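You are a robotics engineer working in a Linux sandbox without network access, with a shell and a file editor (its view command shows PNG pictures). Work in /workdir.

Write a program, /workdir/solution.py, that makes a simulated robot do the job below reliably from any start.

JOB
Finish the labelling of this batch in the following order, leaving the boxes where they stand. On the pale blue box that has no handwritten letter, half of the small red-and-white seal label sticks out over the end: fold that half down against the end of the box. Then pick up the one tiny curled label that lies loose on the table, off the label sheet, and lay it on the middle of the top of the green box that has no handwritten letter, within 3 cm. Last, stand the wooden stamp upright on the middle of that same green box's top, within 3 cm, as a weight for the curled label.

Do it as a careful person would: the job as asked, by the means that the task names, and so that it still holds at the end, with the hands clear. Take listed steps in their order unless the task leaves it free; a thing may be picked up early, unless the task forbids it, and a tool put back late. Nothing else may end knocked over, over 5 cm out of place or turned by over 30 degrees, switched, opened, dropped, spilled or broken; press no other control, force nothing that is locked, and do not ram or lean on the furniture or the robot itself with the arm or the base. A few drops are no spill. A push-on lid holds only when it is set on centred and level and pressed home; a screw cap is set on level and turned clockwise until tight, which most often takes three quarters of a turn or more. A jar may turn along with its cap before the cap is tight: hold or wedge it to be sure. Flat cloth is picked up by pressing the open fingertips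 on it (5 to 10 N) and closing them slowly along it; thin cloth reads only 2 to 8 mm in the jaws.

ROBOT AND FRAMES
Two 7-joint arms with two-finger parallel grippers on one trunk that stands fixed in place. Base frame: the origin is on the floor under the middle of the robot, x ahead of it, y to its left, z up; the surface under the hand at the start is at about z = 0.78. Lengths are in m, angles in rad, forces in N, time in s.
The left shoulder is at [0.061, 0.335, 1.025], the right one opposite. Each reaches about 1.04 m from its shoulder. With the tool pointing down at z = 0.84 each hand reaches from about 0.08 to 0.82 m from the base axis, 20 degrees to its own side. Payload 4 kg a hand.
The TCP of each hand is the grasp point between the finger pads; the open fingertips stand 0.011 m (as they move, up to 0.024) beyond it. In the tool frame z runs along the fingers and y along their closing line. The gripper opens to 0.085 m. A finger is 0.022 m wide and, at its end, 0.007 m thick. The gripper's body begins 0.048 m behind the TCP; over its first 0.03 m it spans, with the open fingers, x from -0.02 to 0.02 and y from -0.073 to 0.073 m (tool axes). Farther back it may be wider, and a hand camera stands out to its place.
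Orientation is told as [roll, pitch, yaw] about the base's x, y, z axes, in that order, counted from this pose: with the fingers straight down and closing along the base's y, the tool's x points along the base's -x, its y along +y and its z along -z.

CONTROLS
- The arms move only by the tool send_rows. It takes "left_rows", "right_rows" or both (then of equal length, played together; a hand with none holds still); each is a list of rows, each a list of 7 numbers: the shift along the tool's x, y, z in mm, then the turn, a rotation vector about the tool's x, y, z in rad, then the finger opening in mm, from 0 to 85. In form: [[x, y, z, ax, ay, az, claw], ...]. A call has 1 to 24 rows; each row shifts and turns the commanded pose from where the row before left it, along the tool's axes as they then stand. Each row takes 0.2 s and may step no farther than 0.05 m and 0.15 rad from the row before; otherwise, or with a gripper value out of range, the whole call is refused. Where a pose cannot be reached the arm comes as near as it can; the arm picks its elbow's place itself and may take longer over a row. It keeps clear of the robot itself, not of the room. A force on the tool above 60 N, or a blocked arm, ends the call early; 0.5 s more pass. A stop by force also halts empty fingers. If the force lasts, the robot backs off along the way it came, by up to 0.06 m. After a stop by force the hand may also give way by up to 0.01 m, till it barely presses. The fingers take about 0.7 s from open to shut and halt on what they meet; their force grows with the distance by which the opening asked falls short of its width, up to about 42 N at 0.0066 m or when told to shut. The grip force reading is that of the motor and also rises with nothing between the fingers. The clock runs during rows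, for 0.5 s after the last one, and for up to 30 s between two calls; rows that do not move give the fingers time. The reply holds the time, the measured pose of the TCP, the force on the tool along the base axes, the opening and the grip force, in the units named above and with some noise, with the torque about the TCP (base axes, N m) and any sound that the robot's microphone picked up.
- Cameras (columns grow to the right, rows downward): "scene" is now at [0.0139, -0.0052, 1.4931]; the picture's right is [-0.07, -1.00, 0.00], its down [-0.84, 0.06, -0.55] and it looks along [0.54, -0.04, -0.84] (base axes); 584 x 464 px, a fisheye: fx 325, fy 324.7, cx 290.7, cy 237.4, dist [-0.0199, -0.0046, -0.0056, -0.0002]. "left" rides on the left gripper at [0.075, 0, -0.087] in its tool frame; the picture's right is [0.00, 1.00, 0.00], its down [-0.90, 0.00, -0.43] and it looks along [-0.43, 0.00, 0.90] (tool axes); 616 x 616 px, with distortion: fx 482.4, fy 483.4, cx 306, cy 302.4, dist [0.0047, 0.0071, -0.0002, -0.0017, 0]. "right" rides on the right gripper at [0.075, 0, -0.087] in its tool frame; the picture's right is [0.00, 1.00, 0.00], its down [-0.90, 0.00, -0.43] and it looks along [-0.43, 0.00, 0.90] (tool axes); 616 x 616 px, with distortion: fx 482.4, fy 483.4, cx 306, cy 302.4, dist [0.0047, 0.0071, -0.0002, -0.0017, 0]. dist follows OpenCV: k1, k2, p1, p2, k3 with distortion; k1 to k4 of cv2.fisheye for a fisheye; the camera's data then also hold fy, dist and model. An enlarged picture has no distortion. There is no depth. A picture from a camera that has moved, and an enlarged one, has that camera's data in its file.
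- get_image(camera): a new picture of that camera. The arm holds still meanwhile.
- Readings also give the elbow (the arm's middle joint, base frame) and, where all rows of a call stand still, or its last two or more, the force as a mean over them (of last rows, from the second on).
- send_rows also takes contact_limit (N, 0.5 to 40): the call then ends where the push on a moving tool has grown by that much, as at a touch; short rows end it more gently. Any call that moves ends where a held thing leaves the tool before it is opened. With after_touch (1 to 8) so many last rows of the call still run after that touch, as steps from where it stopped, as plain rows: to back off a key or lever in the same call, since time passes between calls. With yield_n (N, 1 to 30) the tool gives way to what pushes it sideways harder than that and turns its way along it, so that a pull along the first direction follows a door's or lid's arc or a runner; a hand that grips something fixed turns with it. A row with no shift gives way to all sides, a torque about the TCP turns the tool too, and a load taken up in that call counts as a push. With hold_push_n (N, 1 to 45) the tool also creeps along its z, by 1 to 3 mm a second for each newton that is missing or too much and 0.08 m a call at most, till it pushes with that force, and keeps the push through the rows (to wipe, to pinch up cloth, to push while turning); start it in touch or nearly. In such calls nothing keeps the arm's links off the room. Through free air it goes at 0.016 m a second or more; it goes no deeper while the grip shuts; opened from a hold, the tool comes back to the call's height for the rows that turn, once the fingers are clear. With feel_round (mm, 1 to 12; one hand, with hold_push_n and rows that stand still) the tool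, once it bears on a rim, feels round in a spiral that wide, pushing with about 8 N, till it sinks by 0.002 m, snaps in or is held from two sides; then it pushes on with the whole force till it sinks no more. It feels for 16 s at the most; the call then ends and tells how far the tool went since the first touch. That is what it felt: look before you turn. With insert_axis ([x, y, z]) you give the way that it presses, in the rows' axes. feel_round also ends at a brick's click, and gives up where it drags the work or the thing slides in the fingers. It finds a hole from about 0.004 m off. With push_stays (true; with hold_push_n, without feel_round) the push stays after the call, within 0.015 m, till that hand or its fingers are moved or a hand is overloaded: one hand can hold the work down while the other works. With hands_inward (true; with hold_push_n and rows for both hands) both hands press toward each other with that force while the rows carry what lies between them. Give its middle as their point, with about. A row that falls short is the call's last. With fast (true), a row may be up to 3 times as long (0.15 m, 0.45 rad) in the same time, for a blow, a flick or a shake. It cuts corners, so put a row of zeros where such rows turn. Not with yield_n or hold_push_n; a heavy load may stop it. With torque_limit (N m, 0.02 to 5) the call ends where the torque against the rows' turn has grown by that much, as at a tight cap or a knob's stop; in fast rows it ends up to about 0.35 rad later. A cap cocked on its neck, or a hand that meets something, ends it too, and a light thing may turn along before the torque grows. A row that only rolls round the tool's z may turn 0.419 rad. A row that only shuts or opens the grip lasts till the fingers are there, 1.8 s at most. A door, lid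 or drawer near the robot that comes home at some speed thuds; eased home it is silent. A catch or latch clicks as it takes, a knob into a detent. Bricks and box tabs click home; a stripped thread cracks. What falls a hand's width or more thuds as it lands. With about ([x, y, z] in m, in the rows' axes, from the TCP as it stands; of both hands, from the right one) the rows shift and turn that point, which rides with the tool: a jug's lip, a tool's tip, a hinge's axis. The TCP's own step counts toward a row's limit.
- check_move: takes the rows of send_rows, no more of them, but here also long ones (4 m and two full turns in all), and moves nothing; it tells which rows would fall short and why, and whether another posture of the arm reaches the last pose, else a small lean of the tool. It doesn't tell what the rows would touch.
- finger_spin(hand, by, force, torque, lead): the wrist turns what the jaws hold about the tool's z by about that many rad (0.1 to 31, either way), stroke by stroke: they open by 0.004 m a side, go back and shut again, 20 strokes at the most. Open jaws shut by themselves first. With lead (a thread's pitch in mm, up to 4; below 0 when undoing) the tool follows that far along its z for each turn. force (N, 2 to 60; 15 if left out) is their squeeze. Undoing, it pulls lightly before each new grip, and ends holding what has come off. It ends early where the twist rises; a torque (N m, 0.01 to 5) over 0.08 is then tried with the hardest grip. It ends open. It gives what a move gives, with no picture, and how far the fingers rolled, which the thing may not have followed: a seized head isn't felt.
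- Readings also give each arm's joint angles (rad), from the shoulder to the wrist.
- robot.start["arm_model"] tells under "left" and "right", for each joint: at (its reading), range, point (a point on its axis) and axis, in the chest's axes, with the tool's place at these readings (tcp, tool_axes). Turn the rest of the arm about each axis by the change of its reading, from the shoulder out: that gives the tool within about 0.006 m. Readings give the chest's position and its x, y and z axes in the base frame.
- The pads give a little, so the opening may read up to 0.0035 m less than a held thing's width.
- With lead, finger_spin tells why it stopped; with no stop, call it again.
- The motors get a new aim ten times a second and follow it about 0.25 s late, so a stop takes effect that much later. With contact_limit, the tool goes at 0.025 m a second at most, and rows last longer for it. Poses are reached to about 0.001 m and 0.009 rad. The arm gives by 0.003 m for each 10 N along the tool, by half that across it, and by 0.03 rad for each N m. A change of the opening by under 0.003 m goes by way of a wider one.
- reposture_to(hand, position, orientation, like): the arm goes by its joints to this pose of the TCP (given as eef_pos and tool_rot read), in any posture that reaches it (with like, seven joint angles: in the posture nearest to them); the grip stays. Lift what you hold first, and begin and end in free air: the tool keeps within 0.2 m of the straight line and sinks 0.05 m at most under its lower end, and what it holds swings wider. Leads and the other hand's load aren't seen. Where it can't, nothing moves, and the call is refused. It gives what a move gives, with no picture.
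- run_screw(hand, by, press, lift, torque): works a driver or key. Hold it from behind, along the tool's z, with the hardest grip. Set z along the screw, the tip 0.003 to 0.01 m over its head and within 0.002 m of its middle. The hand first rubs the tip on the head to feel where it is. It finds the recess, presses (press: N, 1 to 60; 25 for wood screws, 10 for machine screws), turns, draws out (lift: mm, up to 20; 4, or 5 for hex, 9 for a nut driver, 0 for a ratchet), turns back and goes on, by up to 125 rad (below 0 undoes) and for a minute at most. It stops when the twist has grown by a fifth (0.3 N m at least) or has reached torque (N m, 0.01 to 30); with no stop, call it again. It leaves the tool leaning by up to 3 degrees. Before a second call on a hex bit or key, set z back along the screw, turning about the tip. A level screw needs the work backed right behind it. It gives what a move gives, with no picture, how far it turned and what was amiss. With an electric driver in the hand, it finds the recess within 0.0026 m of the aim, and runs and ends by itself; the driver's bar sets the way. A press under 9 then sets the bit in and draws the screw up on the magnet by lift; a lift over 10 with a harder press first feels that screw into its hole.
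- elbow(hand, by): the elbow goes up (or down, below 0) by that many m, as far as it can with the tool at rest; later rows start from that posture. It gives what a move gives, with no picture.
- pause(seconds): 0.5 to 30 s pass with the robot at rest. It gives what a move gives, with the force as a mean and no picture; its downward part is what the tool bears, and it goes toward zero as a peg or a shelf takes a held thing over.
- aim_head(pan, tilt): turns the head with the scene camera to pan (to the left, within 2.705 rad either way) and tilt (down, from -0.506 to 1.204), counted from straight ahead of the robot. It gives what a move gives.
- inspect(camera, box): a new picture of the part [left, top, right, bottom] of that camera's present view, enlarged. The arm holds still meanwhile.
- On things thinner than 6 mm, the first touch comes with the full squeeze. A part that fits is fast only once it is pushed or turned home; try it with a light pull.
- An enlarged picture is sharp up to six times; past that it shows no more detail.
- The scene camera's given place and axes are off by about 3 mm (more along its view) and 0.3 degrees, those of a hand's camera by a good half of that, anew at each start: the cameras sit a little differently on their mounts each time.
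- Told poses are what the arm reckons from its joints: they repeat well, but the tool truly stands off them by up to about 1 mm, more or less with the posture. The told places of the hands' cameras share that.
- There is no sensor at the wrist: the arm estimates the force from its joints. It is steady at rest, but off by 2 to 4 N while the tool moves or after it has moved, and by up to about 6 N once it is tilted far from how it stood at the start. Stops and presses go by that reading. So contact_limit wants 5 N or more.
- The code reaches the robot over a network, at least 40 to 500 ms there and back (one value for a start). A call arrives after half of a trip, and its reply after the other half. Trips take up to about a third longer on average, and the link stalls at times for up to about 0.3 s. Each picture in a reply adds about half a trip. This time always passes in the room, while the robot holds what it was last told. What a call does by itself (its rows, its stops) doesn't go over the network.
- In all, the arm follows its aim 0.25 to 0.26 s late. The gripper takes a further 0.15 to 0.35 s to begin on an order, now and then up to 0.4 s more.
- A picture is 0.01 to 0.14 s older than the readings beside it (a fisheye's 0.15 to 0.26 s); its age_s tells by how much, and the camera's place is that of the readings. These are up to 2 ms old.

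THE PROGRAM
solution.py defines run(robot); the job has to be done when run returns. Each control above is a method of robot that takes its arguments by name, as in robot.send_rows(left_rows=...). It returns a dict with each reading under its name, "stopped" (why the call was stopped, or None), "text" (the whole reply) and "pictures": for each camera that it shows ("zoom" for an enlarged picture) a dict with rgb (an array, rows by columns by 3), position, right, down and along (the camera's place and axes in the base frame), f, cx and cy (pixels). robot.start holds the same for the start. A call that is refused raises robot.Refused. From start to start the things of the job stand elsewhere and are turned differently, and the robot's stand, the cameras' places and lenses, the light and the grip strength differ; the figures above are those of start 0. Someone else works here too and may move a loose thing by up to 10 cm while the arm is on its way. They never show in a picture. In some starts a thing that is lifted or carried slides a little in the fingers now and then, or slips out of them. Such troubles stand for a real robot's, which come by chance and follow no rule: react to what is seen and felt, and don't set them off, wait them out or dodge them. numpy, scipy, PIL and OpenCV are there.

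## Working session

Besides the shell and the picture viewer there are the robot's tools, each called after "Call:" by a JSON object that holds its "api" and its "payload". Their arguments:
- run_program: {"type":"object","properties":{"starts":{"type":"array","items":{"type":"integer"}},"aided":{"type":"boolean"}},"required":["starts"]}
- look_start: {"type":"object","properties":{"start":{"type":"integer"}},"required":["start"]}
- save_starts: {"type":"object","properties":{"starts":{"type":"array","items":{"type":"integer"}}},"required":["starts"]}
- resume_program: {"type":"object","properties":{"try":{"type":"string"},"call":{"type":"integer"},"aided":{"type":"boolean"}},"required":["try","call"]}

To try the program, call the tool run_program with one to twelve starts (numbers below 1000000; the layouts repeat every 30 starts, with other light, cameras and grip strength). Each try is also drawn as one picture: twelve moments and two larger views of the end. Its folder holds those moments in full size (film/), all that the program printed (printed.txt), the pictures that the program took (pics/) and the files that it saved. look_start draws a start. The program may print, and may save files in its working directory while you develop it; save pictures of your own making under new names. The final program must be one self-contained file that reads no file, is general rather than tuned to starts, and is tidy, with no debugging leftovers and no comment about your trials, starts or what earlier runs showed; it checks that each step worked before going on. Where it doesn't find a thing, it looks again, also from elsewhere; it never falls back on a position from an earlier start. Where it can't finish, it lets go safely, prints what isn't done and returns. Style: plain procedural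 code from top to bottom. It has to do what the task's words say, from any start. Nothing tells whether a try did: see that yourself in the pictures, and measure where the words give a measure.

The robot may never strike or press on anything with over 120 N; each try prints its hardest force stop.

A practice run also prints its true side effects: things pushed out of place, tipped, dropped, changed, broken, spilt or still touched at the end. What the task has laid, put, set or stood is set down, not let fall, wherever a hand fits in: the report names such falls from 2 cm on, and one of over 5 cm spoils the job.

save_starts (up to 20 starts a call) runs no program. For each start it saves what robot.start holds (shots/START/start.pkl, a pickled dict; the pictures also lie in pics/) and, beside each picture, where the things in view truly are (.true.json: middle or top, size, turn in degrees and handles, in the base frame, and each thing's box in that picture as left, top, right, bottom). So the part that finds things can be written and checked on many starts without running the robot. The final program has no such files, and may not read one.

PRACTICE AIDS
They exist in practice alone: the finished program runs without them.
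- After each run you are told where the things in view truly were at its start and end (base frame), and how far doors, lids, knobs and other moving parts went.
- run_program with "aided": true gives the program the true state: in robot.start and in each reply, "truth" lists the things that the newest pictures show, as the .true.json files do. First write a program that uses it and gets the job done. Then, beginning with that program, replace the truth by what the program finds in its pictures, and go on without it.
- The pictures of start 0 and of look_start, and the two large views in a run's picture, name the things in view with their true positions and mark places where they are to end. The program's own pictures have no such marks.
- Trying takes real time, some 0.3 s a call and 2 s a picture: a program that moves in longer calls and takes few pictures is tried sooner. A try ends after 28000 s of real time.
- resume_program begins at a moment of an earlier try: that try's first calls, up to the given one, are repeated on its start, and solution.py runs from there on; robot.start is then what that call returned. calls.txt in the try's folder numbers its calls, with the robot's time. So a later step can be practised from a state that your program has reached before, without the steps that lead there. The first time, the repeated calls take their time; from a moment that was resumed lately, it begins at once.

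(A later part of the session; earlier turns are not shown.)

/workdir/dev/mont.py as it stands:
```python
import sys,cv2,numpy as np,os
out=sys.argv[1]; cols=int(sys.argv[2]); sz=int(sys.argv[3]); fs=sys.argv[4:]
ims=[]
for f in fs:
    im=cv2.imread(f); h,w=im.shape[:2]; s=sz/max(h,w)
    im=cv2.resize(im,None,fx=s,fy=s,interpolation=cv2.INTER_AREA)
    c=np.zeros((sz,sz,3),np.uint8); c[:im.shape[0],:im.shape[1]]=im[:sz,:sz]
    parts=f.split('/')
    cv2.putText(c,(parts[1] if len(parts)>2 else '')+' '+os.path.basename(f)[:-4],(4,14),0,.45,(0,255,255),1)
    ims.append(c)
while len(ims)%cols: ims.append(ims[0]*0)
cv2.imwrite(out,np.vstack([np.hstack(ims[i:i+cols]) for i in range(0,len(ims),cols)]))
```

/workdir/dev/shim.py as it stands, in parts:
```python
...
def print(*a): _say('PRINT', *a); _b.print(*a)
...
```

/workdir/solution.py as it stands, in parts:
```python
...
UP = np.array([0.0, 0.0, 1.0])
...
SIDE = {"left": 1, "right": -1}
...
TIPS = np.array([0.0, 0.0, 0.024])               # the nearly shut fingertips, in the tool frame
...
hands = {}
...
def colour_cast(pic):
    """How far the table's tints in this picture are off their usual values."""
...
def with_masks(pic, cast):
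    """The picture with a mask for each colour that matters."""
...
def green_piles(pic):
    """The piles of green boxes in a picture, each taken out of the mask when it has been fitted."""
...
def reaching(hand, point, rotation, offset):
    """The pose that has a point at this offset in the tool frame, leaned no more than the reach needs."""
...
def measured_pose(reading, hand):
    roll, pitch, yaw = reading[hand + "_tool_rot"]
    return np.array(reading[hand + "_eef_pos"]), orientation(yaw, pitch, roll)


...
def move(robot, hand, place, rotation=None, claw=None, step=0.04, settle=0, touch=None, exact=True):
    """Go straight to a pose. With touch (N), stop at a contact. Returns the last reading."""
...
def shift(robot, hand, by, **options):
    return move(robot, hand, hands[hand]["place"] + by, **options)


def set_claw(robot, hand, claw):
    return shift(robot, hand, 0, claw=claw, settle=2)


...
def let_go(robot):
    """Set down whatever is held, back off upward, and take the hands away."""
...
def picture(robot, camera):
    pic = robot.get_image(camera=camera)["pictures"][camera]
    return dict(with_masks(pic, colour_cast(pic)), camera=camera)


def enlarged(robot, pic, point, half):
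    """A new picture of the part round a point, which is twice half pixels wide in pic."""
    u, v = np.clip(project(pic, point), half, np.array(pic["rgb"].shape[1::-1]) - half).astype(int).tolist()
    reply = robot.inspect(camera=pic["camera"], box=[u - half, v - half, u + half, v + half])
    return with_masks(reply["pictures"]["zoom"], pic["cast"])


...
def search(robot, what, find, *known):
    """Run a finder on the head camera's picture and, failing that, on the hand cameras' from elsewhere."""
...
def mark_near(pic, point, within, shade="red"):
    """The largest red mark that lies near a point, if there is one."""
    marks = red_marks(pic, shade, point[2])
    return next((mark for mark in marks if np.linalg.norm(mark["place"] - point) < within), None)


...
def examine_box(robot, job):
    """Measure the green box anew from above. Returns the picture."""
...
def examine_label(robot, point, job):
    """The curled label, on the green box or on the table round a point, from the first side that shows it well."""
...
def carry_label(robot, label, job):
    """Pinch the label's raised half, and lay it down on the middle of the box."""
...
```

Call:
{"api": "resume_program", "payload": {"try": "035_start50374", "call": 82, "aided": true}}

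```text
start 50374: the program crashed; ended at 157 s after 16 calls; force stops 0; side effects: none; picture: runs/038_start50374/film.png
truly, at the start (base frame, m): curled stray label middle [0.738, 0.128, 0.78], turned 115.0 degrees; face of the half-sealed charger box top [0.716, 0.03, 0.816], turned 2.0 degrees; rubber stamp middle [0.522, -0.383, 0.819], turned -90.0 degrees; flap of the loosely sealed speaker box middle [0.807, -0.272, 0.874], turned to -0.0 degrees (shut 0.0, open 70.0); half-sealed charger box middle [0.716, 0.03, 0.798], turned 2.0 degrees; flap of the sealed speaker box marked f middle [0.808, -0.181, 0.874], turned to -0.0 degrees (shut 0.0, open 70.0); seal label middle [0.807, -0.269, 0.837], turned 96.0 degrees; flap of the half-sealed charger box middle [0.719, -0.044, 0.797], turned to 0.0 degrees (shut 0.0, open 70.0); curled stray label end middle [0.744, 0.131, 0.784], turned to -64.0 degrees (shut 0.0, open 90.0); seal label middle [0.807, -0.179, 0.837], turned 97.0 degrees; flap of the sealed speaker box marked e middle [0.808, -0.266, 0.812], turned to 0.0 degrees (shut 0.0, open 70.0); flap of the sealed speaker box marked d middle [0.809, -0.18, 0.812], turned to 0.0 degrees (shut 0.0, open 70.0); flap of the sealed charger box marked c middle [0.802, -0.072, 0.832], turned to 0.0 degrees (shut 0.0, open 70.0); loosely sealed speaker box middle [0.872, -0.266, 0.872], turned -85.0 degrees
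truly, at the end (base frame, m): curled stray label middle [0.722, 0.026, 0.82], turned 16.0 degrees; face of the half-sealed charger box top [0.717, 0.03, 0.816], turned 2.0 degrees; rubber stamp middle [0.522, -0.383, 0.819], turned -90.0 degrees; curled stray label end middle [0.723, 0.022, 0.816], turned to -96.3 degrees (shut 0.0, open 90.0); half-sealed charger box middle [0.717, 0.03, 0.798], turned 2.0 degrees; flap of the half-sealed charger box middle [0.719, -0.044, 0.797], turned to 0.0 degrees (shut 0.0, open 70.0); seal label middle [0.798, -0.058, 0.82], turned -83.0 degrees; flap of the sealed charger box marked c middle [0.802, -0.072, 0.832], turned to 0.0 degrees (shut 0.0, open 70.0); flap of the sealed charger box marked b middle [0.798, -0.069, 0.799], turned to 0.0 degrees (shut 0.0, open 70.0); end of the label in the tenth column of the first  middle [0.857, 0.121, 0.781], turned to -0.0 degrees (shut 0.0, open 90.0); label sheet middle [0.806, 0.175, 0.78], turned -83.0 degrees; end of the label in the ninth column of the first  middle [0.856, 0.134, 0.781], turned to -0.0 degrees (shut 0.0, open 90.0); sealed charger box marked c middle [0.875, -0.063, 0.833], turned -84.0 degrees; label in the tenth column of the first row middle [0.866, 0.122, 0.781], turned -83.0 degrees; sealed charger box marked b middle [0.871, -0.06, 0.798], turned 97.0 degrees; end of the label in the eighth column of the first middle [0.854, 0.148, 0.781], turned to -0.0 degrees (shut 0.0, open 90.0)
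truly, parts that move: flap of the loosely sealed speaker box turns from 0 (shut) to 70 (open) degrees: -0 at the start, -0 to -0 on the way, -0 at the end; flap of the sealed speaker box marked f turns from 0 (shut) to 70 (open) degrees: -0 at the start, -0 to -0 on the way, -0 at the end; flap of the half-sealed charger box turns from 0 (shut) to 70 (open) degrees: 0 at the start, 0 to 0 on the way, 0 at the end; curled stray label end turns from 0 (shut) to 90 (open) degrees: -64 at the start, -98.4 to -64 on the way, -96.3 at the end; flap of the sealed speaker box marked e turns from 0 (shut) to 70 (open) degrees: 0 at the start, 0 to 0 on the way, 0 at the end; flap of the sealed speaker box marked d turns from 0 (shut) to 70 (open) degrees: 0 at the start, 0 to 0 on the way, 0 at the end; flap of the sealed charger box marked c turns from 0 (shut) to 70 (open) degrees: 0 at the start, 0 to 0 on the way, 0 at the end; flap of the sealed charger box marked b turns from 0 (shut) to 70 (open) degrees: 0 at the start, 0 to 0 on the way, 0 at the end
before ('curl', [0.703, 0.026, 0.877], 111.0) ('face', [0.716, 0.03, 0.816], 2.0)
away [-0.92518297 -0.35751642  0.12735182]
[0.716, 0.0343, 0.8419] [-0.2, 1.4, 1.6]
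[0.716, 0.034, 0.8418] [0.3, 1.8, 3.8]
pressed ('curl', [0.714, 0.03, 0.821], 111.0) ('face', [0.716, 0.03, 0.815], 2.0)
[0.7126, 0.0331, 0.8413] [0.0, -0.1, 2.9]
opened ('curl', [0.71, 0.028, 0.82], 89.0) ('face', [0.716, 0.03, 0.815], 2.0)
[0.7097, 0.0318, 0.8414] [-0.1, 1.1, 3.8]
opened ('curl', [0.707, 0.026, 0.821], 68.0) ('face', [0.716, 0.03, 0.815], 2.0)
risen ('curl', [0.709, 0.024, 0.828], 33.0) ('face', [0.717, 0.03, 0.816], 2.0)
after ('curl', [0.71, 0.024, 0.912], 23.0) ('face', [0.717, 0.03, 0.816], 2.0)
Traceback (most recent call last):
  File "solution.py", line 1084, in run
    move(robot, hand, *reaching(hand, goal + 0.012 * UP, rolled, TIPS), claw=4, step=0.015, settle=2)
    ~~~~^^^^^^^^^^^^^^^^^^^^^^^^^^^^^^^^^^^^^^^^^^^^^^^^^^^^^^^^^^^^^^^^^^^^^^^^^^^^^^^^^^^^^^^^^^^^^
  File "solution.py", line 537, in move
    raise Trouble(reading["stopped"])
<run_path>.Trouble: stopped in row 8 (left hand): the held thing left the tool; the commanded pose is now the measured one
```

```bash
cd /workdir && cp dev/final_v1.py solution.py && grep -n -A22 "^def release_label" runs/014_start1021/solution.py | head -40; grep -n -B3 -A16 "def lay_label" runs/014_start1021/solution.py | head -5; grep -n "release_label\|set_claw(robot, hand, 6\|claw=4\|claw=24" runs/014_start1021/solution.py; sed -n 44,72p runs/014_start1021/log.txt | cut -c1-190
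```

```text
780-    return np.linalg.norm(point[:2] - job["box"][:2])
781-
782-
783:def lay_label(robot, job):
784-    """Pinch up the curled label and lay it on the middle of the green box."""
795:        set_claw(robot, hand, 6)
796:        shift(robot, hand, 0.002 * UP, claw=24, settle=2)
894:    set_claw(robot, hand, 60)
   = follow_pile [0.5677 0.0286 0.8155 4.7552]
   = cover 0.9462623444006016
   = green_box_ink 0.0
36 None inspect enlarged<find_green_box<search {'camera': 'scene', 'box': [255, 148, 365, 258]}
   = follow_pile [ 0.7267 -0.0643  0.851   3.2378]
37 40.4 swing<travel<look_at l [0.527, 0.0361, 1.0298] [-0.002, 0.004, -0.197] F [2.3, -0.4, 0.7] w 0.0851 J [0.3, 0.7, -0.5, 1.0, 0.3, 1.5, 2.6] 
38 41.6 move<travel<look_at l [0.5272, 0.0369, 0.9722] [0.0, -0.002, -0.196] F [-0.2, -2.1, 2.2] w 0.0851 J [0.3, 0.7, -0.5, 1.2, 0.3, 1.3, 2.5] 
39 None get_image picture<look_at<examine_box {'camera': 'left'}
   = follow_pile [0.5679 0.0317 0.8155 4.7503]
   = cover 0.9693084030130908
40 None inspect enlarged<label_on_box<lay_label {'camera': 'left', 'box': [140, 131, 480, 471]}
41 42.9 move<travel<park l [0.5271, 0.0361, 1.0299] [0.0, -0.002, -0.196] F [0.2, -1.5, 0.1] w 0.0851 J [0.3, 0.7, -0.6, 1.1, 0.3, 1.5, 2.6] 
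42 46.6 swing<travel<park l [0.4798, 0.5602, 1.0502] [-0.003, 0.002, 0.894] F [0.5, -0.8, 2.7] w 0.0851 J [-0.8, 0.5, -0.6, 1.3, 0.2, 1.4, 2.5] 
43 47.6 move<travel<park l [0.4802, 0.5597, 1.0502] [-0.002, 0.002, 0.892] F [-0.1, -1.5, 2.5] w 0.0851 J [-0.8, 0.5, -0.6, 1.3, 0.2, 1.4, 2.5] 
44 None get_image picture<search<lay_label {'camera': 'scene'}
45 None inspect enlarged<marks_in_view<find_label {'camera': 'scene', 'box': [309, 135, 449, 275]}
46 None inspect enlarged<marks_in_view<find_label {'camera': 'scene', 'box': [220, 134, 360, 274]}
47 None inspect enlarged<marks_in_view<find_label {'camera': 'scene', 'box': [131, 135, 271, 275]}
48 None inspect enlarged<marks_in_view<find_label {'camera': 'scene', 'box': [330, 215, 470, 355]}
49 None inspect enlarged<marks_in_view<find_label {'camera': 'scene', 'box': [220, 218, 360, 358]}
50 None inspect enlarged<marks_in_view<find_label {'camera': 'scene', 'box': [110, 216, 250, 356]}
51 51.6 swing<travel<look_at l [0.5502, 0.1268, 1.0297] [0.003, 0.004, -0.023] F [1.8, -0.3, 1.5] w 0.0851 J [0.1, 0.6, -0.6, 1.1, 0.3, 1.5, 2.6] 
52 53.0 move<travel<look_at l [0.55, 0.1275, 0.9395] [0.002, 0.004, -0.021] F [0.1, -1.5, 0.7] w 0.0851 J [0.1, 0.7, -0.5, 1.3, 0.4, 1.2, 2.5] 
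53 None get_image picture<look_at<examine_label {'camera': 'left'}
54 None inspect enlarged<examine_label<find_label {'camera': 'left', 'box': [256, 250, 366, 360]}
   = measure_label (array([0.5941, 0.1309, 0.78  , 0.4394, 1.1696]), np.float64(0.9003909304143862))
55 55.0 move<travel<pinch_label l [0.5496, 0.1268, 1.0305] [0.0, -0.002, -0.023] F [1.2, 0.2, 1.5] w 0.0851 J [0.1, 0.6, -0.6, 1.2, 0.3, 1.5, 2.5] 
56 61.1 swing<travel<pinch_label l [0.5943, 0.131, 1.0301] [0.002, 0.002, 2.007] F [1.0, -2.3, 0.5] w 0.0851 J [0.3, 0.7, -0.2, 1.0, 0.1, 1.5, 0.7] 
57 62.8 move<travel<pinch_label l [0.5943, 0.1307, 0.9399] [-0.002, 0.0, 2.007] F [0.9, -1.4, 1.9] w 0.0275 J [0.3, 0.7, -0.2, 1.2, 0.1, 1.3, 0.7] 
```

```bash
cd /workdir && for d in runs/013_* runs/014_* runs/024_*; do echo $d $(grep -h "follow_pile\|measure_green" $d/log.txt 2>/dev/null | tail -4 | sed 's/.*\[//; s/\].*//' | awk '{printf "(%s %s) ", $1,$2}'); done
```

```text
runs/013_start120 (0.7175 0.082) (0.7178 0.0826) (0.7158 0.0809) (0.7157 0.0812)
runs/013_start123 (0.6183 0.0837) (0.6182 0.084) (0.6187 0.0837) (0.6188 0.084)
runs/013_start127 (0.568 -0.0212) (0.5677 -0.021) (0.5666 -0.0181) (0.5665 -0.0177)
runs/013_start130 (0.7148 0.0312) (0.7144 0.0315) (0.7157 0.0313) (0.7157 0.0309)
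runs/013_start132 (0.6165 0.0322) (0.6166 0.0318) (0.6151 0.0351) (0.6162 0.0351)
runs/013_start138 (0.6116 -0.0203) (0.6118 -0.0203) (0.6147 -0.0175) (0.6142 -0.0173)
runs/013_start144 (0.567 0.1818) (0.5669 0.182) (0.5668 0.1812) (0.5671 0.1822)
runs/013_start149 (0.6164 0.031) (0.6166 0.031) (0.615 0.0307) (0.6147 0.0303)
runs/014_start1021 (0.5679 0.0317) (0.5675 0.0316) (0.5668 0.0308) (0.5677 0.032)
runs/014_start10219 (0.6153 0.1328) (0.6151 0.1327) (0.6152 0.1313) (0.6149 0.1328)
runs/014_start11242 (0.6079 0.1774) (0.6078 0.1783) (0.6076 0.1772) (0.6073 0.1772)
runs/014_start12265 (0.7169 0.0818) (0.717 0.0818) (0.7182 0.08) (0.718 0.0803)
runs/014_start2044 (0.7169 0.0319) (0.7171 0.0318) (0.7175 0.033) (0.7176 0.0326)
runs/014_start3065 (0.7164 -0.0199) (0.7165 -0.0204) (0.7168 -0.0192) (0.7168 -0.0191)
runs/014_start4088 (0.667 -0.0203) (0.667 -0.0205) (0.6669 -0.0208) (0.6671 -0.0207)
runs/014_start5111 (0.7165 0.1294) (0.7164 0.1295) (0.7162 0.1285) (0.716 0.1294)
runs/014_start6133 (0.7162 0.0804) (0.7165 0.0803) (0.7195 0.0828) (0.7196 0.0827)
runs/014_start7154 (0.6144 0.0821) (0.6143 0.0822) (0.6144 0.081) (0.6143 0.0817)
runs/014_start8176 (0.6151 0.0329) (0.6151 0.0334) (0.6175 0.0313) (0.6178 0.0315)
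runs/014_start9197 (0.5666 0.0291) (0.5667 0.0289) (0.5669 0.031) (0.5671 0.0309)
runs/024_start20405
```

```bash
cd /workdir && ls -d runs/02[2-9]* | tr '\n' ' '; for d in runs/023* runs/024* runs/025* ; do echo; echo == $d; cat $d/printed.txt | head -8; head -2 $d/calls.txt; done; grep -n "release_label" runs/024_start20405/log.txt | cut -c1-170; tail -32 runs/024_start20405/solution.py | head -5
```

```text
runs/022_start1 runs/022_start11242 runs/022_start20001 runs/022_start20102 runs/022_start20203 runs/022_start20304 runs/022_start20405 runs/022_start20506 runs/022_start20607 runs/022_start20708 runs/022_start20809 runs/022_start4088 runs/023_start20405 runs/024_start20405 runs/025_start20405 runs/026_start20405 runs/027_start20405 runs/028_start20405 runs/029_start20405 
== runs/023_start20405
height [0.     0.     0.0021]
1 1.3 s aim_head
2 4.7 s reposture_to

== runs/024_start20405
1 1.3 s aim_head
2 4.7 s reposture_to

== runs/025_start20405
1 1.3 s aim_head
2 4.7 s reposture_to
            s.n += 1
            fr = _sys._getframe(1); chain = []
            while fr and fr.f_code.co_name != 'attempt' and len(chain) < 5: chain.append(fr.f_code.co_name); fr = fr.f_back
            try: r = f(**k)
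            except s.Refused as e:
```

```bash
cd /workdir && for d in runs/023* runs/024* runs/025* runs/026*; do echo == $d $(wc -l < $d/calls.txt); cut -c1-175 $d/log.txt | tail -22 | sed 's/ J .*//'; done; grep -n "def run\|def _run" runs/024_start20405/solution.py; awk '/# ---- dev: /,0' runs/024_start20405/solution.py | head -50
```

```text
== runs/023_start20405 90
1 133.0 move<_run<run r [0.6873, -0.029, 0.8972] [0.044, -0.139, 0.145] F [0.3, -0.7, -1.2] w 0.0304
2 134.3 move<_run<run r [0.6878, -0.0296, 0.8862] [0.044, -0.139, 0.145] F [0.1, -0.4, 1.1] w 0.0304
3 None get_image picture<_run<run {'camera': 'right'}
4 137.9 move<_run<run r [0.7191, -0.0157, 0.8869] [0.044, -0.139, 0.145] F [0.4, -0.4, -0.2] w 0.0304
5 139.9 move<shift<_run r [0.7199, -0.0155, 0.8841] [0.044, -0.139, 0.145] F [0.3, 0.3, 0.8] w 0.0304
PRINT height [0.     0.     0.0021]
6 141.0 move<shift<_run r [0.7192, -0.016, 0.9032] [0.044, -0.139, 0.147] F [2.0, -0.3, -0.5] w 0.0304
== runs/024_start20405 71
1 None get_image picture<_run<run {'camera': 'left'}
2 None inspect enlarged<shot<_run {'camera': 'left', 'box': [237, 303, 377, 443]}
3 87.6 move<shift<set_claw l [0.7116, -0.015, 0.8432] [-0.085, 0.098, 1.936] F [-0.6, 0.0, 3.0] w 0.0003
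4 None inspect enlarged<shot<_run {'camera': 'left', 'box': [237, 303, 377, 443]}
5 89.6 move<shift<_run l [0.7114, -0.015, 0.8417] [-0.085, 0.098, 1.936] F [-1.4, 0.1, 3.1] w 0.0003
6 None inspect enlarged<shot<_run {'camera': 'left', 'box': [237, 303, 377, 443]}
7 91.2 move<shift<_run l [0.7114, -0.0151, 0.8417] [-0.085, 0.098, 1.936] F [-1.6, -0.2, 5.0] w 0.0003
8 None inspect enlarged<shot<_run {'camera': 'left', 'box': [237, 303, 377, 443]}
9 93.3 move<shift<set_claw l [0.7117, -0.0148, 0.8411] [-0.085, 0.098, 1.936] F [-0.8, -0.9, 4.8] w 0.0122
10 None inspect enlarged<shot<_run {'camera': 'left', 'box': [237, 303, 377, 443]}
11 95.0 move<shift<_run l [0.7116, -0.0148, 0.8438] [-0.085, 0.098, 1.936] F [-2.4, 0.2, 2.0] w 0.0122
12 None inspect enlarged<shot<_run {'camera': 'left', 'box': [237, 303, 377, 443]}
13 97.5 move<shift<_run l [0.7209, -0.011, 0.8443] [-0.085, 0.098, 1.936] F [-2.3, -0.5, 2.2] w 0.0122
14 None inspect enlarged<shot<_run {'camera': 'left', 'box': [237, 303, 377, 443]}
15 99.1 move<shift<_run l [0.7211, -0.0109, 0.8547] [-0.085, 0.098, 1.936] F [-1.2, -1.0, 1.6] w 0.0122
16 None inspect enlarged<shot<_run {'camera': 'left', 'box': [237, 303, 377, 443]}
== runs/025_start20405 72
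1 None get_image picture<_run<run {'camera': 'left'}
2 87.7 move<shift<set_claw l [0.7116, -0.015, 0.8433] [-0.085, 0.098, 1.936] F [-0.6, -0.1, 3.0] w 0.007
3 None inspect enlarged<shot<_run {'camera': 'left', 'box': [237, 303, 377, 443]}
4 89.9 move<shift<_run l [0.7114, -0.015, 0.841] [-0.085, 0.098, 1.936] F [-1.9, 0.1, 3.9] w 0.007
5 None inspect enlarged<shot<_run {'camera': 'left', 'box': [237, 303, 377, 443]}
6 92.1 move<shift<_run l [0.7115, -0.015, 0.8407] [-0.085, 0.098, 1.936] F [-2.6, 0.2, 6.5] w 0.0077
7 None inspect enlarged<shot<_run {'camera': 'left', 'box': [237, 303, 377, 443]}
8 93.7 move<shift<_run l [0.7114, -0.0148, 0.8422] [-0.085, 0.098, 1.936] F [-1.0, -0.5, 2.2] w 0.007
9 None inspect enlarged<shot<_run {'camera': 'left', 'box': [237, 303, 377, 443]}
10 95.8 move<shift<set_claw l [0.7115, -0.0148, 0.8424] [-0.085, 0.098, 1.936] F [-1.3, -0.2, 2.4] w 0.0205
11 None inspect enlarged<shot<_run {'camera': 'left', 'box': [237, 303, 377, 443]}
12 98.6 move<shift<_run l [0.723, -0.0106, 0.8428] [-0.085, 0.098, 1.936] F [-0.9, -0.3, 1.4] w 0.0205
13 None inspect enlarged<shot<_run {'camera': 'left', 'box': [237, 303, 377, 443]}
14 100.4 move<shift<_run l [0.7267, -0.0087, 0.8426] [-0.085, 0.098, 1.936] F [-0.8, -1.3, 0.8] w 0.0205
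15 None inspect enlarged<shot<_run {'camera': 'left', 'box': [237, 303, 377, 443]}
16 102.0 move<shift<_run l [0.7268, -0.0087, 0.8526] [-0.085, 0.098, 1.936] F [0.3, -1.1, 2.0] w 0.0205
17 None inspect enlarged<shot<_run {'camera': 'left', 'box': [237, 303, 377, 443]}
== runs/026_start20405 94
1 132.6 move<_run<run r [0.7065, -0.0212, 0.8976] [0.042, -0.147, 0.145] F [0.4, -1.5, -0.3] w 0.0307
2 134.2 move<_run<run r [0.7065, -0.0212, 0.8931] [0.042, -0.145, 0.145] F [1.1, 0.0, -0.2] w 0.0307
3 135.8 move<_run<run r [0.7102, -0.0201, 0.8916] [0.042, -0.145, 0.145] F [0.0, -1.1, -0.7] w 0.0307
4 137.3 move<_run<run r [0.7137, -0.0178, 0.8905] [0.042, -0.145, 0.147] F [0.2, 1.0, -0.7] w 0.0307
5 138.9 move<_run<run r [0.7176, -0.0167, 0.8889] [0.042, -0.145, 0.145] F [-0.4, -0.9, 1.0] w 0.0307
6 140.5 move<_run<run r [0.7207, -0.0152, 0.8888] [0.04, -0.145, 0.145] F [0.3, -1.2, 1.9] w 0.0307
7 142.0 move<_run<run r [0.7243, -0.0136, 0.8874] [0.044, -0.146, 0.145] F [0.4, -0.1, 2.8] w 0.0307
8 143.4 move<_run<run r [0.7265, -0.0126, 0.8843] [0.044, -0.146, 0.145] F [-0.9, -0.8, 1.2] w 0.0307
9 145.2 move<shift<_run r [0.7268, -0.0128, 0.8823] [0.042, -0.147, 0.145] F [-0.3, -0.6, 1.2] w 0.0307
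PRINT height [0.0093 0.0037 0.0003]
10 146.4 move<shift<_run r [0.7261, -0.0133, 0.9018] [0.045, -0.14, 0.143] F [-1.2, -0.3, -0.6] w 0.0307
976:def run(robot):
1023:def run(robot): _run(_Spy(robot))
1025:def _run(robot):
```

```bash
cd /workdir && grep -l " w 0\.00[345][0-9]* " runs/*/log.txt | tr '\n' ' '; echo; for d in runs/015* runs/016* runs/017* runs/018* runs/019* runs/020* runs/021*; do echo "$d $(wc -l < $d/calls.txt) $(head -c 200 $d/printed.txt | tr '\n' '|')"; done; cat runs/014_start11242/printed.txt
```

```text
runs/010_start36/log.txt runs/010_start37/log.txt runs/010_start40/log.txt runs/010_start46/log.txt runs/013_start127/log.txt runs/013_start149/log.txt runs/014_start10219/log.txt runs/014_start3065/log.txt runs/014_start9197/log.txt runs/017_start3/log.txt runs/019_start5/log.txt runs/022_start20102/log.txt runs/022_start20405/log.txt runs/022_start20607/log.txt runs/033_start30112/log.txt runs/033_start30213/log.txt runs/033_start30516/log.txt runs/034_start40000/log.txt runs/034_start40204/log.txt runs/034_start40295/log.txt runs/034_start40387/log.txt runs/034_start40662/log.txt runs/034_start40845/log.txt 
runs/015_start1 50 T stopped in row 7 (left hand): the held thing left the tool; the commanded pose is now the measured one|T the label stayed behind|While letting go: stopped in row 1 (left hand): the held thing left t
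runs/015_start2 112 T DROP at 0.08 moving True|T the label stayed behind|T DROP at 0.26 moving True|T DROP at 0.18 moving True|T DROP at 0.61 moving True|LAID [0.0021 0.0124 0.     1.4805 1.7563]|
runs/015_start3 101 T DROP at 0.23 moving False|T the label is no longer where it was|T the label is no longer where it was|
runs/015_start4 166 T DROP at 0.21 moving True|T DROP at 0.28 moving True|T DROP at 0.35 moving True|T DROP at 0.59 moving True|T DROP at 0.54 moving True|T DROP at 0.27 moving True|LAID [-0.0007  0.0001  0.      0.2687 
runs/016_start3 87 T DROP at 0.13 moving False|T DROP at 0.09 moving False|T the curled label was not found|
runs/016_start5 87 T DROP at 0.23 moving False|T there is no room for the fingers round the label|T there is no room for the fingers round the label|
runs/016_start6 88 T DROP at 0.21 moving False|T DROP at 0.20 moving True|T the curled label was not found|
runs/016_start7 43 T DROP at 0.19 moving False|T there is no room for the fingers round the label|T there is no room for the fingers round the label|
runs/017_start3 66 [(array([-0.0045, -0.0084,  0.    ]), 19)]|[(array([ 0.0027, -0.0294,  0.    ]), 18)]|
runs/018_start3 64 T DROP at 0.13 moving False|T DROP at 0.09 moving False|T the arm fell short of a pose|T the arm fell short of a pose|Traceback (most recent call last):|  File "<frozen runpy>", line 203, in _run_modu
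runs/018_start5 120 T DROP at 0.23 moving False|T the fingers missed the label|T DROP at 0.07 moving True|T the fingers met something before the table|T the fingers met something before the table|
runs/018_start6 84 T DROP at 0.21 moving False|T stopped in row 3 (left hand): the force on the tool passed its limit at 60 N (the readings are from after the stop); the commanded pose is now the measured one|T the curl
runs/018_start7 65 T DROP at 0.19 moving False|T the fingers met something before the table|T the fingers met something before the table|
runs/019_start5 58 
runs/020_start3 184 T DROP at 0.15|T the label lay askew, and had to be pushed round first|T the label lay askew, and had to be pushed round first|T the curled label was not found|
runs/020_start5 70 T DROP at 0.22|T the curled label was not found|
runs/020_start6 115 T DROP at 0.20|T DROP at 0.11|T DROP at 0.16|T the curled label was not found|
runs/020_start7 74 T DROP at 0.19|T the curled label was not found|
runs/021_start3 93 DROP 0|DROP 1|DROP 2|DROP 3|
runs/021_start5 97 DROP 0|DROP 1|DROP 2|T the upright stamp was not found|
runs/021_start7 89 DROP 0|DROP 1|DROP 2|DROP 3|
Trouble in lay_label: stopped in row 2 (left hand): the held thing left the tool; the commanded pose is now the measured one.
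Trouble in lay_label: the label stayed behind.
Trouble in lay_label: the label stayed behind.
The job is done.
```

```bash
cd /workdir && cat > dev/cling.py <<'E'

# ---- dev: repeated pinches, to study clinging
VARIANT = 0
def _truth(robot, hand):
    r = robot.get_image(camera=hand)
    t = {x["name"]: x for x in r.get("truth", [])}
    l, b = t.get("curled stray label", {}), t.get("face of the half-sealed charger box", {})
    return f"label {l.get('centre')} {l.get('yaw')} box {b.get('top', [0]*3)[:2]} {b.get('yaw')}"
def release_label(robot, hand, goal, upright):
    hands[hand]["holding"] = False
    set_claw(robot, hand, 6)
    shift(robot, hand, 0.002 * UP, claw=24, settle=2)
    for push in (0.001, 0.002, 0.003):
        move(robot, hand, *reaching(hand, goal + 0.035 * UP - 0.03 * upright[:, 0], upright, TIPS), step=0.015, settle=1) if False else None
        move(robot, hand, *reaching(hand, goal + 0.02 * UP, upright, TIPS), step=0.01)
        move(robot, hand, *reaching(hand, goal + 0.035 * UP - 0.03 * upright[:, 0], upright, TIPS), step=0.015, settle=1)
        free = mark_near(enlarged(robot, picture(robot, hand), goal, 120), goal, 0.022)
        print("free" if free else "CLING", push, _truth(robot, hand))
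        if free:
            return
        move(robot, hand, *reaching(hand, goal + 0.012 * UP, upright, TIPS), claw=4, step=0.015, settle=2)
        shift(robot, hand, -0.018 * UP, step=0.002, touch=5)
        shift(robot, hand, -push * UP, settle=1)
        set_claw(robot, hand, 16)
        shift(robot, hand, 0.012 * UP, claw=24 if VARIANT == 0 else 16, step=0.003)
        set_claw(robot, hand, 24)
def run(robot):
    for hand in SIDE:
        place, rotation = measured_pose(robot.start, hand)
        hands[hand] = {"place": place, "rotation": rotation, "claw": 85, "holding": False}
    robot.aim_head(pan=0.0, tilt=0.85)
    job = {"piles": []}
    bad = 0
    for _ in range(10):
        try:
            examine_box(robot, job)
            label = examine_label(robot, job["box"][:3], job)
            if label is None:
                label = search(robot, "the curled label", find_label, job)
            print("slope", round(label[4], 2), end=" ")
            carry_label(robot, label, job)
        except (Trouble, robot.Refused) as t:
            print("T", str(t)[:60]); let_go(robot); bad += 1
            if bad >= 3 or "not found" in str(t): break
    let_go(robot)
E
cat dev/final_v1.py dev/cling.py > solution.py
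```

```text
(no output)
```

Call:
{"api": "run_program", "payload": {"starts": [50374,1,3,11242], "aided": true}}

```text
start 50374: the program ran to its end; ended at 491 s after 281 calls; force stops 0; side effects: none; picture: runs/039_start50374/film.png
truly, at the start (base frame, m): curled stray label middle [0.738, 0.128, 0.78], turned 115.0 degrees; face of the half-sealed charger box top [0.716, 0.03, 0.816], turned 2.0 degrees; rubber stamp middle [0.522, -0.383, 0.819], turned -90.0 degrees; flap of the loosely sealed speaker box middle [0.807, -0.272, 0.874], turned to -0.0 degrees (shut 0.0, open 70.0); half-sealed charger box middle [0.716, 0.03, 0.798], turned 2.0 degrees; flap of the sealed speaker box marked f middle [0.808, -0.181, 0.874], turned to -0.0 degrees (shut 0.0, open 70.0); seal label middle [0.807, -0.269, 0.837], turned 96.0 degrees; flap of the half-sealed charger box middle [0.719, -0.044, 0.797], turned to 0.0 degrees (shut 0.0, open 70.0); curled stray label end middle [0.744, 0.131, 0.784], turned to -64.0 degrees (shut 0.0, open 90.0); seal label middle [0.807, -0.179, 0.837], turned 97.0 degrees; flap of the sealed speaker box marked e middle [0.808, -0.266, 0.812], turned to 0.0 degrees (shut 0.0, open 70.0); flap of the sealed speaker box marked d middle [0.809, -0.18, 0.812], turned to 0.0 degrees (shut 0.0, open 70.0); flap of the sealed charger box marked c middle [0.802, -0.072, 0.832], turned to 0.0 degrees (shut 0.0, open 70.0); loosely sealed speaker box middle [0.872, -0.266, 0.872], turned -85.0 degrees
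truly, at the end (base frame, m): curled stray label middle [0.717, 0.032, 0.816], turned 108.0 degrees; face of the half-sealed charger box top [0.724, 0.033, 0.816], turned 1.0 degrees; rubber stamp middle [0.522, -0.383, 0.819], turned -90.0 degrees
truly, parts that move: flap of the loosely sealed speaker box turns from 0 (shut) to 70 (open) degrees: -0 at the start, -0 to -0 on the way, -0 at the end; flap of the sealed speaker box marked f turns from 0 (shut) to 70 (open) degrees: -0 at the start, -0 to -0 on the way, -0 at the end; flap of the half-sealed charger box turns from 0 (shut) to 70 (open) degrees: 0 at the start, 0 to 0 on the way, 0 at the end; curled stray label end turns from 0 (shut) to 90 (open) degrees: -64 at the start, -103.6 to -64 on the way, -83.5 at the end; flap of the sealed speaker box marked e turns from 0 (shut) to 70 (open) degrees: 0 at the start, 0 to 0 on the way, 0 at the end; flap of the sealed speaker box marked d turns from 0 (shut) to 70 (open) degrees: 0 at the start, 0 to 0 on the way, 0 at the end; flap of the sealed charger box marked c turns from 0 (shut) to 70 (open) degrees: 0 at the start, 0 to 0 on the way, 0 at the end; seal end of the sealed charger box marked b turns from 0 (shut) to 90 (open) degrees: 90.3 at the start, 90.3 to 90.3 on the way, 90.3 at the end
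slope 1.18 free 0.001 label [0.714, 0.03, 0.816] 115.0 box [0.716, 0.03] 2.0
slope 1.61 free 0.001 label [0.713, 0.03, 0.816] 114.0 box [0.716, 0.03] 1.0
slope 1.59 free 0.001 label [0.715, 0.03, 0.816] 113.0 box [0.716, 0.03] 1.0
slope 1.84 free 0.001 label [0.714, 0.031, 0.816] 112.0 box [0.717, 0.03] 1.0
slope 1.71 free 0.001 label [0.715, 0.03, 0.816] 111.0 box [0.717, 0.03] 1.0
slope 1.73 free 0.001 label [0.714, 0.031, 0.816] 110.0 box [0.717, 0.03] 1.0
slope 1.81 free 0.001 label [0.716, 0.031, 0.816] 110.0 box [0.717, 0.03] 1.0
slope 1.86 free 0.001 label [0.714, 0.03, 0.816] 110.0 box [0.717, 0.03] 1.0
slope 1.86 free 0.001 label [0.714, 0.03, 0.816] 109.0 box [0.72, 0.031] 2.0
slope 1.5 free 0.001 label [0.717, 0.032, 0.816] 108.0 box [0.724, 0.033] 1.0

start 1: the program ran to its end; ended at 192 s after 110 calls; force stops 0; side effects: label stray is still touched; label stray end is still touched; picture: runs/039_start1/film.png
truly, at the start (base frame, m): seal end of the loosely sealed speaker box middle [0.657, -0.271, 0.907], turned to 22.0 degrees (shut 0.0, open 90.0); curled stray label middle [0.588, 0.128, 0.78], turned 115.0 degrees; face of the half-sealed charger box top [0.566, 0.03, 0.816], turned 2.0 degrees; rubber stamp middle [0.377, 0.02, 0.819], turned -90.0 degrees; seal label middle [0.655, -0.271, 0.899], turned 95.0 degrees; flap of the loosely sealed speaker box middle [0.657, -0.272, 0.874], turned to -0.0 degrees (shut 0.0, open 70.0); seal label middle [0.657, -0.182, 0.899], turned 94.0 degrees; seal end of the sealed speaker box marked f middle [0.661, -0.182, 0.903], turned to 90.0 degrees (shut 0.0, open 90.0); seal label middle [0.657, -0.269, 0.837], turned 96.0 degrees; flap of the sealed speaker box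 marked f middle [0.658, -0.181, 0.874], turned to -0.0 degrees (shut 0.0, open 70.0); flap of the sealed speaker box marked e middle [0.658, -0.266, 0.812], turned to 0.0 degrees (shut 0.0, open 70.0); seal label middle [0.657, -0.179, 0.837], turned 97.0 degrees; loosely sealed speaker box middle [0.722, -0.266, 0.872], turned -85.0 degrees; pocket speaker middle [0.728, -0.266, 0.867], turned -85.0 degrees; flap of the sealed speaker box marked d middle [0.659, -0.18, 0.812], turned to 0.0 degrees (shut 0.0, open 70.0); rear flap of the half-sealed charger box middle [0.563, 0.104, 0.796], turned to 0.0 degrees (shut 0.0, open 70.0)
truly, at the end (base frame, m): curled stray label middle [0.525, 0.543, 1.044], turned 141.0 degrees; face of the half-sealed charger box top [0.559, 0.042, 0.815], turned 3.0 degrees; rubber stamp middle [0.377, 0.02, 0.819], turned -90.0 degrees; curled stray label end middle [0.524, 0.539, 1.041], turned to -104.7 degrees (shut 0.0, open 90.0); flap of the loosely sealed speaker box middle [0.657, -0.272, 0.874], turned to -0.0 degrees (shut 0.0, open 70.0); flap of the sealed speaker box marked e middle [0.658, -0.266, 0.812], turned to 0.0 degrees (shut 0.0, open 70.0); loosely sealed speaker box middle [0.722, -0.266, 0.872], turned -85.0 degrees
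truly, parts that move: seal end of the loosely sealed speaker box turns from 0 (shut) to 90 (open) degrees: 22 at the start, 22 to 22 on the way, 22 at the end; flap of the loosely sealed speaker box turns from 0 (shut) to 70 (open) degrees: -0 at the start, -0 to -0 on the way, -0 at the end; seal end of the sealed speaker box marked f turns from 0 (shut) to 90 (open) degrees: 90 at the start, 90 to 90 on the way, 90 at the end; flap of the sealed speaker box marked f turns from 0 (shut) to 70 (open) degrees: -0 at the start, -0 to -0 on the way, -0 at the end; flap of the sealed speaker box marked e turns from 0 (shut) to 70 (open) degrees: 0 at the start, 0 to 0 on the way, 0 at the end; flap of the sealed speaker box marked d turns from 0 (shut) to 70 (open) degrees: 0 at the start, 0 to 0 on the way, 0 at the end; rear flap of the half-sealed charger box turns from 0 (shut) to 70 (open) degrees: 0 at the start, 0 to 0 on the way, 0 at the end; flap of the half-sealed charger box turns from 0 (shut) to 70 (open) degrees: 0 at the start, 0 to 0 on the way, 0 at the end
slope 1.14 T stopped in row 1 (left hand): the held thing left the tool; 
slope 1.65 CLING 0.001 label None None box [0.566, 0.03] 2.0
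free 0.002 label [0.563, 0.028, 0.819] 120.0 box [0.565, 0.03] 2.0
slope 1.0 T the fingers missed the label
slope 1.25 T stopped in row 3 (left hand): the held thing left the tool;

start 3: the program ran to its end; ended at 481 s after 271 calls; force stops 0; side effects: none; picture: runs/039_start3/film.png
truly, at the start (base frame, m): seal end of the loosely sealed speaker box middle [0.707, -0.221, 0.907], turned to 22.0 degrees (shut 0.0, open 90.0); curled stray label middle [0.638, 0.178, 0.78], turned 115.0 degrees; face of the half-sealed charger box top [0.616, 0.08, 0.816], turned 2.0 degrees; rubber stamp middle [0.502, 0.075, 0.819], turned -90.0 degrees; rear flap of the half-sealed charger box middle [0.613, 0.154, 0.796], turned to 0.0 degrees (shut 0.0, open 70.0); half-sealed charger box middle [0.616, 0.08, 0.798], turned 2.0 degrees; seal label middle [0.705, -0.221, 0.899], turned 95.0 degrees; curled stray label end middle [0.644, 0.181, 0.784], turned to -64.0 degrees (shut 0.0, open 90.0); flap of the half-sealed charger box middle [0.619, 0.006, 0.797], turned to 0.0 degrees (shut 0.0, open 70.0); seal label middle [0.707, -0.132, 0.899], turned 94.0 degrees; flap of the loosely sealed speaker box middle [0.707, -0.222, 0.874], turned to -0.0 degrees (shut 0.0, open 70.0); seal end of the sealed speaker box marked f middle [0.711, -0.132, 0.903], turned to 90.0 degrees (shut 0.0, open 90.0); seal label middle [0.621, 0.004, 0.785], turned 2.0 degrees; flap of the sealed speaker box marked f middle [0.708, -0.131, 0.874], turned to -0.0 degrees (shut 0.0, open 70.0); seal label middle [0.707, -0.219, 0.837], turned 96.0 degrees; seal label middle [0.698, -0.008, 0.82], turned -83.0 degrees
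truly, at the end (base frame, m): curled stray label middle [0.621, 0.087, 0.816], turned 151.0 degrees; face of the half-sealed charger box top [0.621, 0.087, 0.816], turned 2.0 degrees; rubber stamp middle [0.502, 0.075, 0.819], turned -90.0 degrees; flap of the loosely sealed speaker box middle [0.707, -0.222, 0.874], turned to -0.0 degrees (shut 0.0, open 70.0)
truly, parts that move: seal end of the loosely sealed speaker box turns from 0 (shut) to 90 (open) degrees: 22 at the start, 22 to 22 on the way, 22 at the end; rear flap of the half-sealed charger box turns from 0 (shut) to 70 (open) degrees: 0 at the start, 0 to 0 on the way, 0 at the end; curled stray label end turns from 0 (shut) to 90 (open) degrees: -64 at the start, -128.6 to -64 on the way, -128.6 at the end; flap of the half-sealed charger box turns from 0 (shut) to 70 (open) degrees: 0 at the start, 0 to 0 on the way, 0 at the end; flap of the loosely sealed speaker box turns from 0 (shut) to 70 (open) degrees: -0 at the start, -0 to -0 on the way, -0 at the end; seal end of the sealed speaker box marked f turns from 0 (shut) to 90 (open) degrees: 90 at the start, 90 to 90 on the way, 90 at the end; flap of the sealed speaker box marked f turns from 0 (shut) to 70 (open) degrees: -0 at the start, -0 to -0 on the way, -0 at the end; flap of the sealed speaker box marked e turns from 0 (shut) to 70 (open) degrees: 0 at the start, 0 to 0 on the way, 0 at the end
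slope 1.19 free 0.001 label [0.615, 0.081, 0.816] 111.0 box [0.616, 0.08] 2.0
slope 1.63 T the fingers missed the label
slope 1.63 T stopped in row 2 (left hand): the held thing left the tool; 
slope 1.65 free 0.001 label [0.615, 0.079, 0.816] 150.0 box [0.616, 0.08] 2.0
slope 1.6 free 0.001 label [0.615, 0.08, 0.816] 150.0 box [0.616, 0.08] 2.0
slope 1.81 free 0.001 label [0.617, 0.082, 0.816] 151.0 box [0.618, 0.082] 3.0
slope 1.78 free 0.001 label [0.618, 0.084, 0.816] 151.0 box [0.62, 0.085] 3.0
slope 2.27 free 0.001 label [0.619, 0.085, 0.816] 151.0 box [0.62, 0.085] 3.0
slope 1.81 free 0.001 label [0.619, 0.084, 0.816] 151.0 box [0.62, 0.085] 3.0
slope 1.79 free 0.001 label [0.621, 0.087, 0.816] 151.0 box [0.621, 0.087] 2.0

start 11242: the program ran to its end; ended at 125 s after 86 calls; force stops 0; side effects: none; picture: runs/039_start11242/film.png
truly, at the start (base frame, m): seal end of the loosely sealed speaker box middle [0.707, -0.121, 0.907], turned to 22.0 degrees (shut 0.0, open 90.0); curled stray label middle [0.638, 0.278, 0.78], turned 115.0 degrees; face of the half-sealed charger box top [0.616, 0.18, 0.816], turned 2.0 degrees; rubber stamp middle [0.435, 0.018, 0.819], turned -90.0 degrees; seal label middle [0.705, -0.121, 0.899], turned 95.0 degrees; flap of the loosely sealed speaker box middle [0.707, -0.122, 0.874], turned to -0.0 degrees (shut 0.0, open 70.0); seal label middle [0.707, -0.032, 0.899], turned 94.0 degrees; seal end of the sealed speaker box marked f middle [0.711, -0.032, 0.903], turned to 90.0 degrees (shut 0.0, open 90.0); seal label middle [0.707, -0.119, 0.837], turned 96.0 degrees; flap of the sealed speaker box marked f middle [0.708, -0.031, 0.874], turned to -0.0 degrees (shut 0.0, open 70.0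); flap of the sealed speaker box marked e middle [0.708, -0.116, 0.812], turned to 0.0 degrees (shut 0.0, open 70.0); seal label middle [0.707, -0.029, 0.837], turned 97.0 degrees; half-sealed charger box middle [0.616, 0.18, 0.798], turned 2.0 degrees; flap of the sealed speaker box marked d middle [0.709, -0.03, 0.812], turned to 0.0 degrees (shut 0.0, open 70.0); loosely sealed speaker box middle [0.772, -0.116, 0.872], turned -85.0 degrees; flap of the half-sealed charger box middle [0.619, 0.106, 0.797], turned to 0.0 degrees (shut 0.0, open 70.0)
truly, at the end (base frame, m): curled stray label middle [0.612, 0.18, 0.816], turned 94.0 degrees; face of the half-sealed charger box top [0.616, 0.18, 0.816], turned 2.0 degrees; rubber stamp middle [0.435, 0.018, 0.819], turned -90.0 degrees; label sheet middle [0.706, 0.325, 0.78], turned -83.0 degrees; second strip of backing paper middle [0.738, 0.329, 0.78], turned to -4.0 degrees (shut 0.0, open 100.0); end of the label in the sixth column of the first  middle [0.751, 0.325, 0.781], turned to -0.0 degrees (shut 0.0, open 90.0)
truly, parts that move: seal end of the loosely sealed speaker box turns from 0 (shut) to 90 (open) degrees: 22 at the start, 22 to 22 on the way, 22 at the end; flap of the loosely sealed speaker box turns from 0 (shut) to 70 (open) degrees: -0 at the start, -0 to -0 on the way, -0 at the end; seal end of the sealed speaker box marked f turns from 0 (shut) to 90 (open) degrees: 90 at the start, 90 to 90 on the way, 90 at the end; flap of the sealed speaker box marked f turns from 0 (shut) to 70 (open) degrees: -0 at the start, -0 to -0 on the way, -0 at the end; flap of the sealed speaker box marked e turns from 0 (shut) to 70 (open) degrees: 0 at the start, 0 to 0 on the way, 0 at the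 end; flap of the sealed speaker box marked d turns from 0 (shut) to 70 (open) degrees: 0 at the start, 0 to 0 on the way, 0 at the end; flap of the half-sealed charger box turns from 0 (shut) to 70 (open) degrees: 0 at the start, 0 to 0 on the way, 0 at the end; end of the label in the first column of the first  turns from 0 (shut) to 90 (open) degrees: -0 at the start, -0 to -0 on the way, -0 at the end
slope 1.15 free 0.001 label [0.612, 0.18, 0.816] 94.0 box [0.616, 0.18] 2.0
slope 1.6 T there is no room for the fingers round the label
slope 1.61 T there is no room for the fingers round the label
slope 1.6 T there is no room for the fingers round the label
```

```bash
cd /workdir && cp dev/final_v1.py solution.py && ls runs/039_start1/pics | grep png | tail -12 | tr '\n' ' '; tail -22 runs/039_start1/calls.txt | tr '\n' ';'; python3 dev/mont.py v/a.png 4 380 $(ls runs/039_start1/pics/*.png | tail -6) $(ls runs/039_start1/film/*.png | tail -2); cat > /tmp/piles.py <<'E'
import sys,json,glob,numpy as np
from PIL import Image
sys.path.insert(0,'/workdir')
import solution as S
def load(f):
    j=json.load(open(f[:-4]+'.json')); p={k:(np.array(v) if isinstance(v,list) else v) for k,v in j.items()}
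    p['rgb']=np.array(Image.open(f).convert('RGB')); return S.with_masks(p,S.colour_cast(p))
for d in sys.argv[1:]:
    f=sorted(glob.glob(d+'/pics/*_scene.png'))[1 if '039' in d else 2]
    print(f, [np.round(p,3).tolist() for p in S.green_piles(load(f))])
E
python3 /tmp/piles.py runs/039_start11242
```

```text
082_zoom.png 083_left.png 088_left.png 090_left.png 091_zoom.png 097_left.png 098_zoom.png 113_left.png 116_left.png 117_zoom.png 123_left.png 124_zoom.png 89 149.6 s reposture_to;90 152.3 s send_rows;91 156.0 s reposture_to;92 157.2 s send_rows;93 157.4 s get_image;94 158.6 s send_rows;95 158.7 s get_image;96 159.0 s inspect;97 160.6 s send_rows;98 167.5 s reposture_to;99 169.2 s send_rows;100 170.2 s send_rows;101 170.4 s get_image;102 170.6 s inspect;103 174.3 s send_rows;104 176.9 s send_rows;105 177.9 s send_rows;106 180.2 s send_rows;107 181.4 s send_rows;108 182.8 s send_rows;109 189.6 s reposture_to;110 191.6 s send_rows;runs/039_start11242/pics/007_scene.png [[0.626, 0.181, 0.851, 4.716], [0.787, 0.093, 0.851, 3.251]]
```

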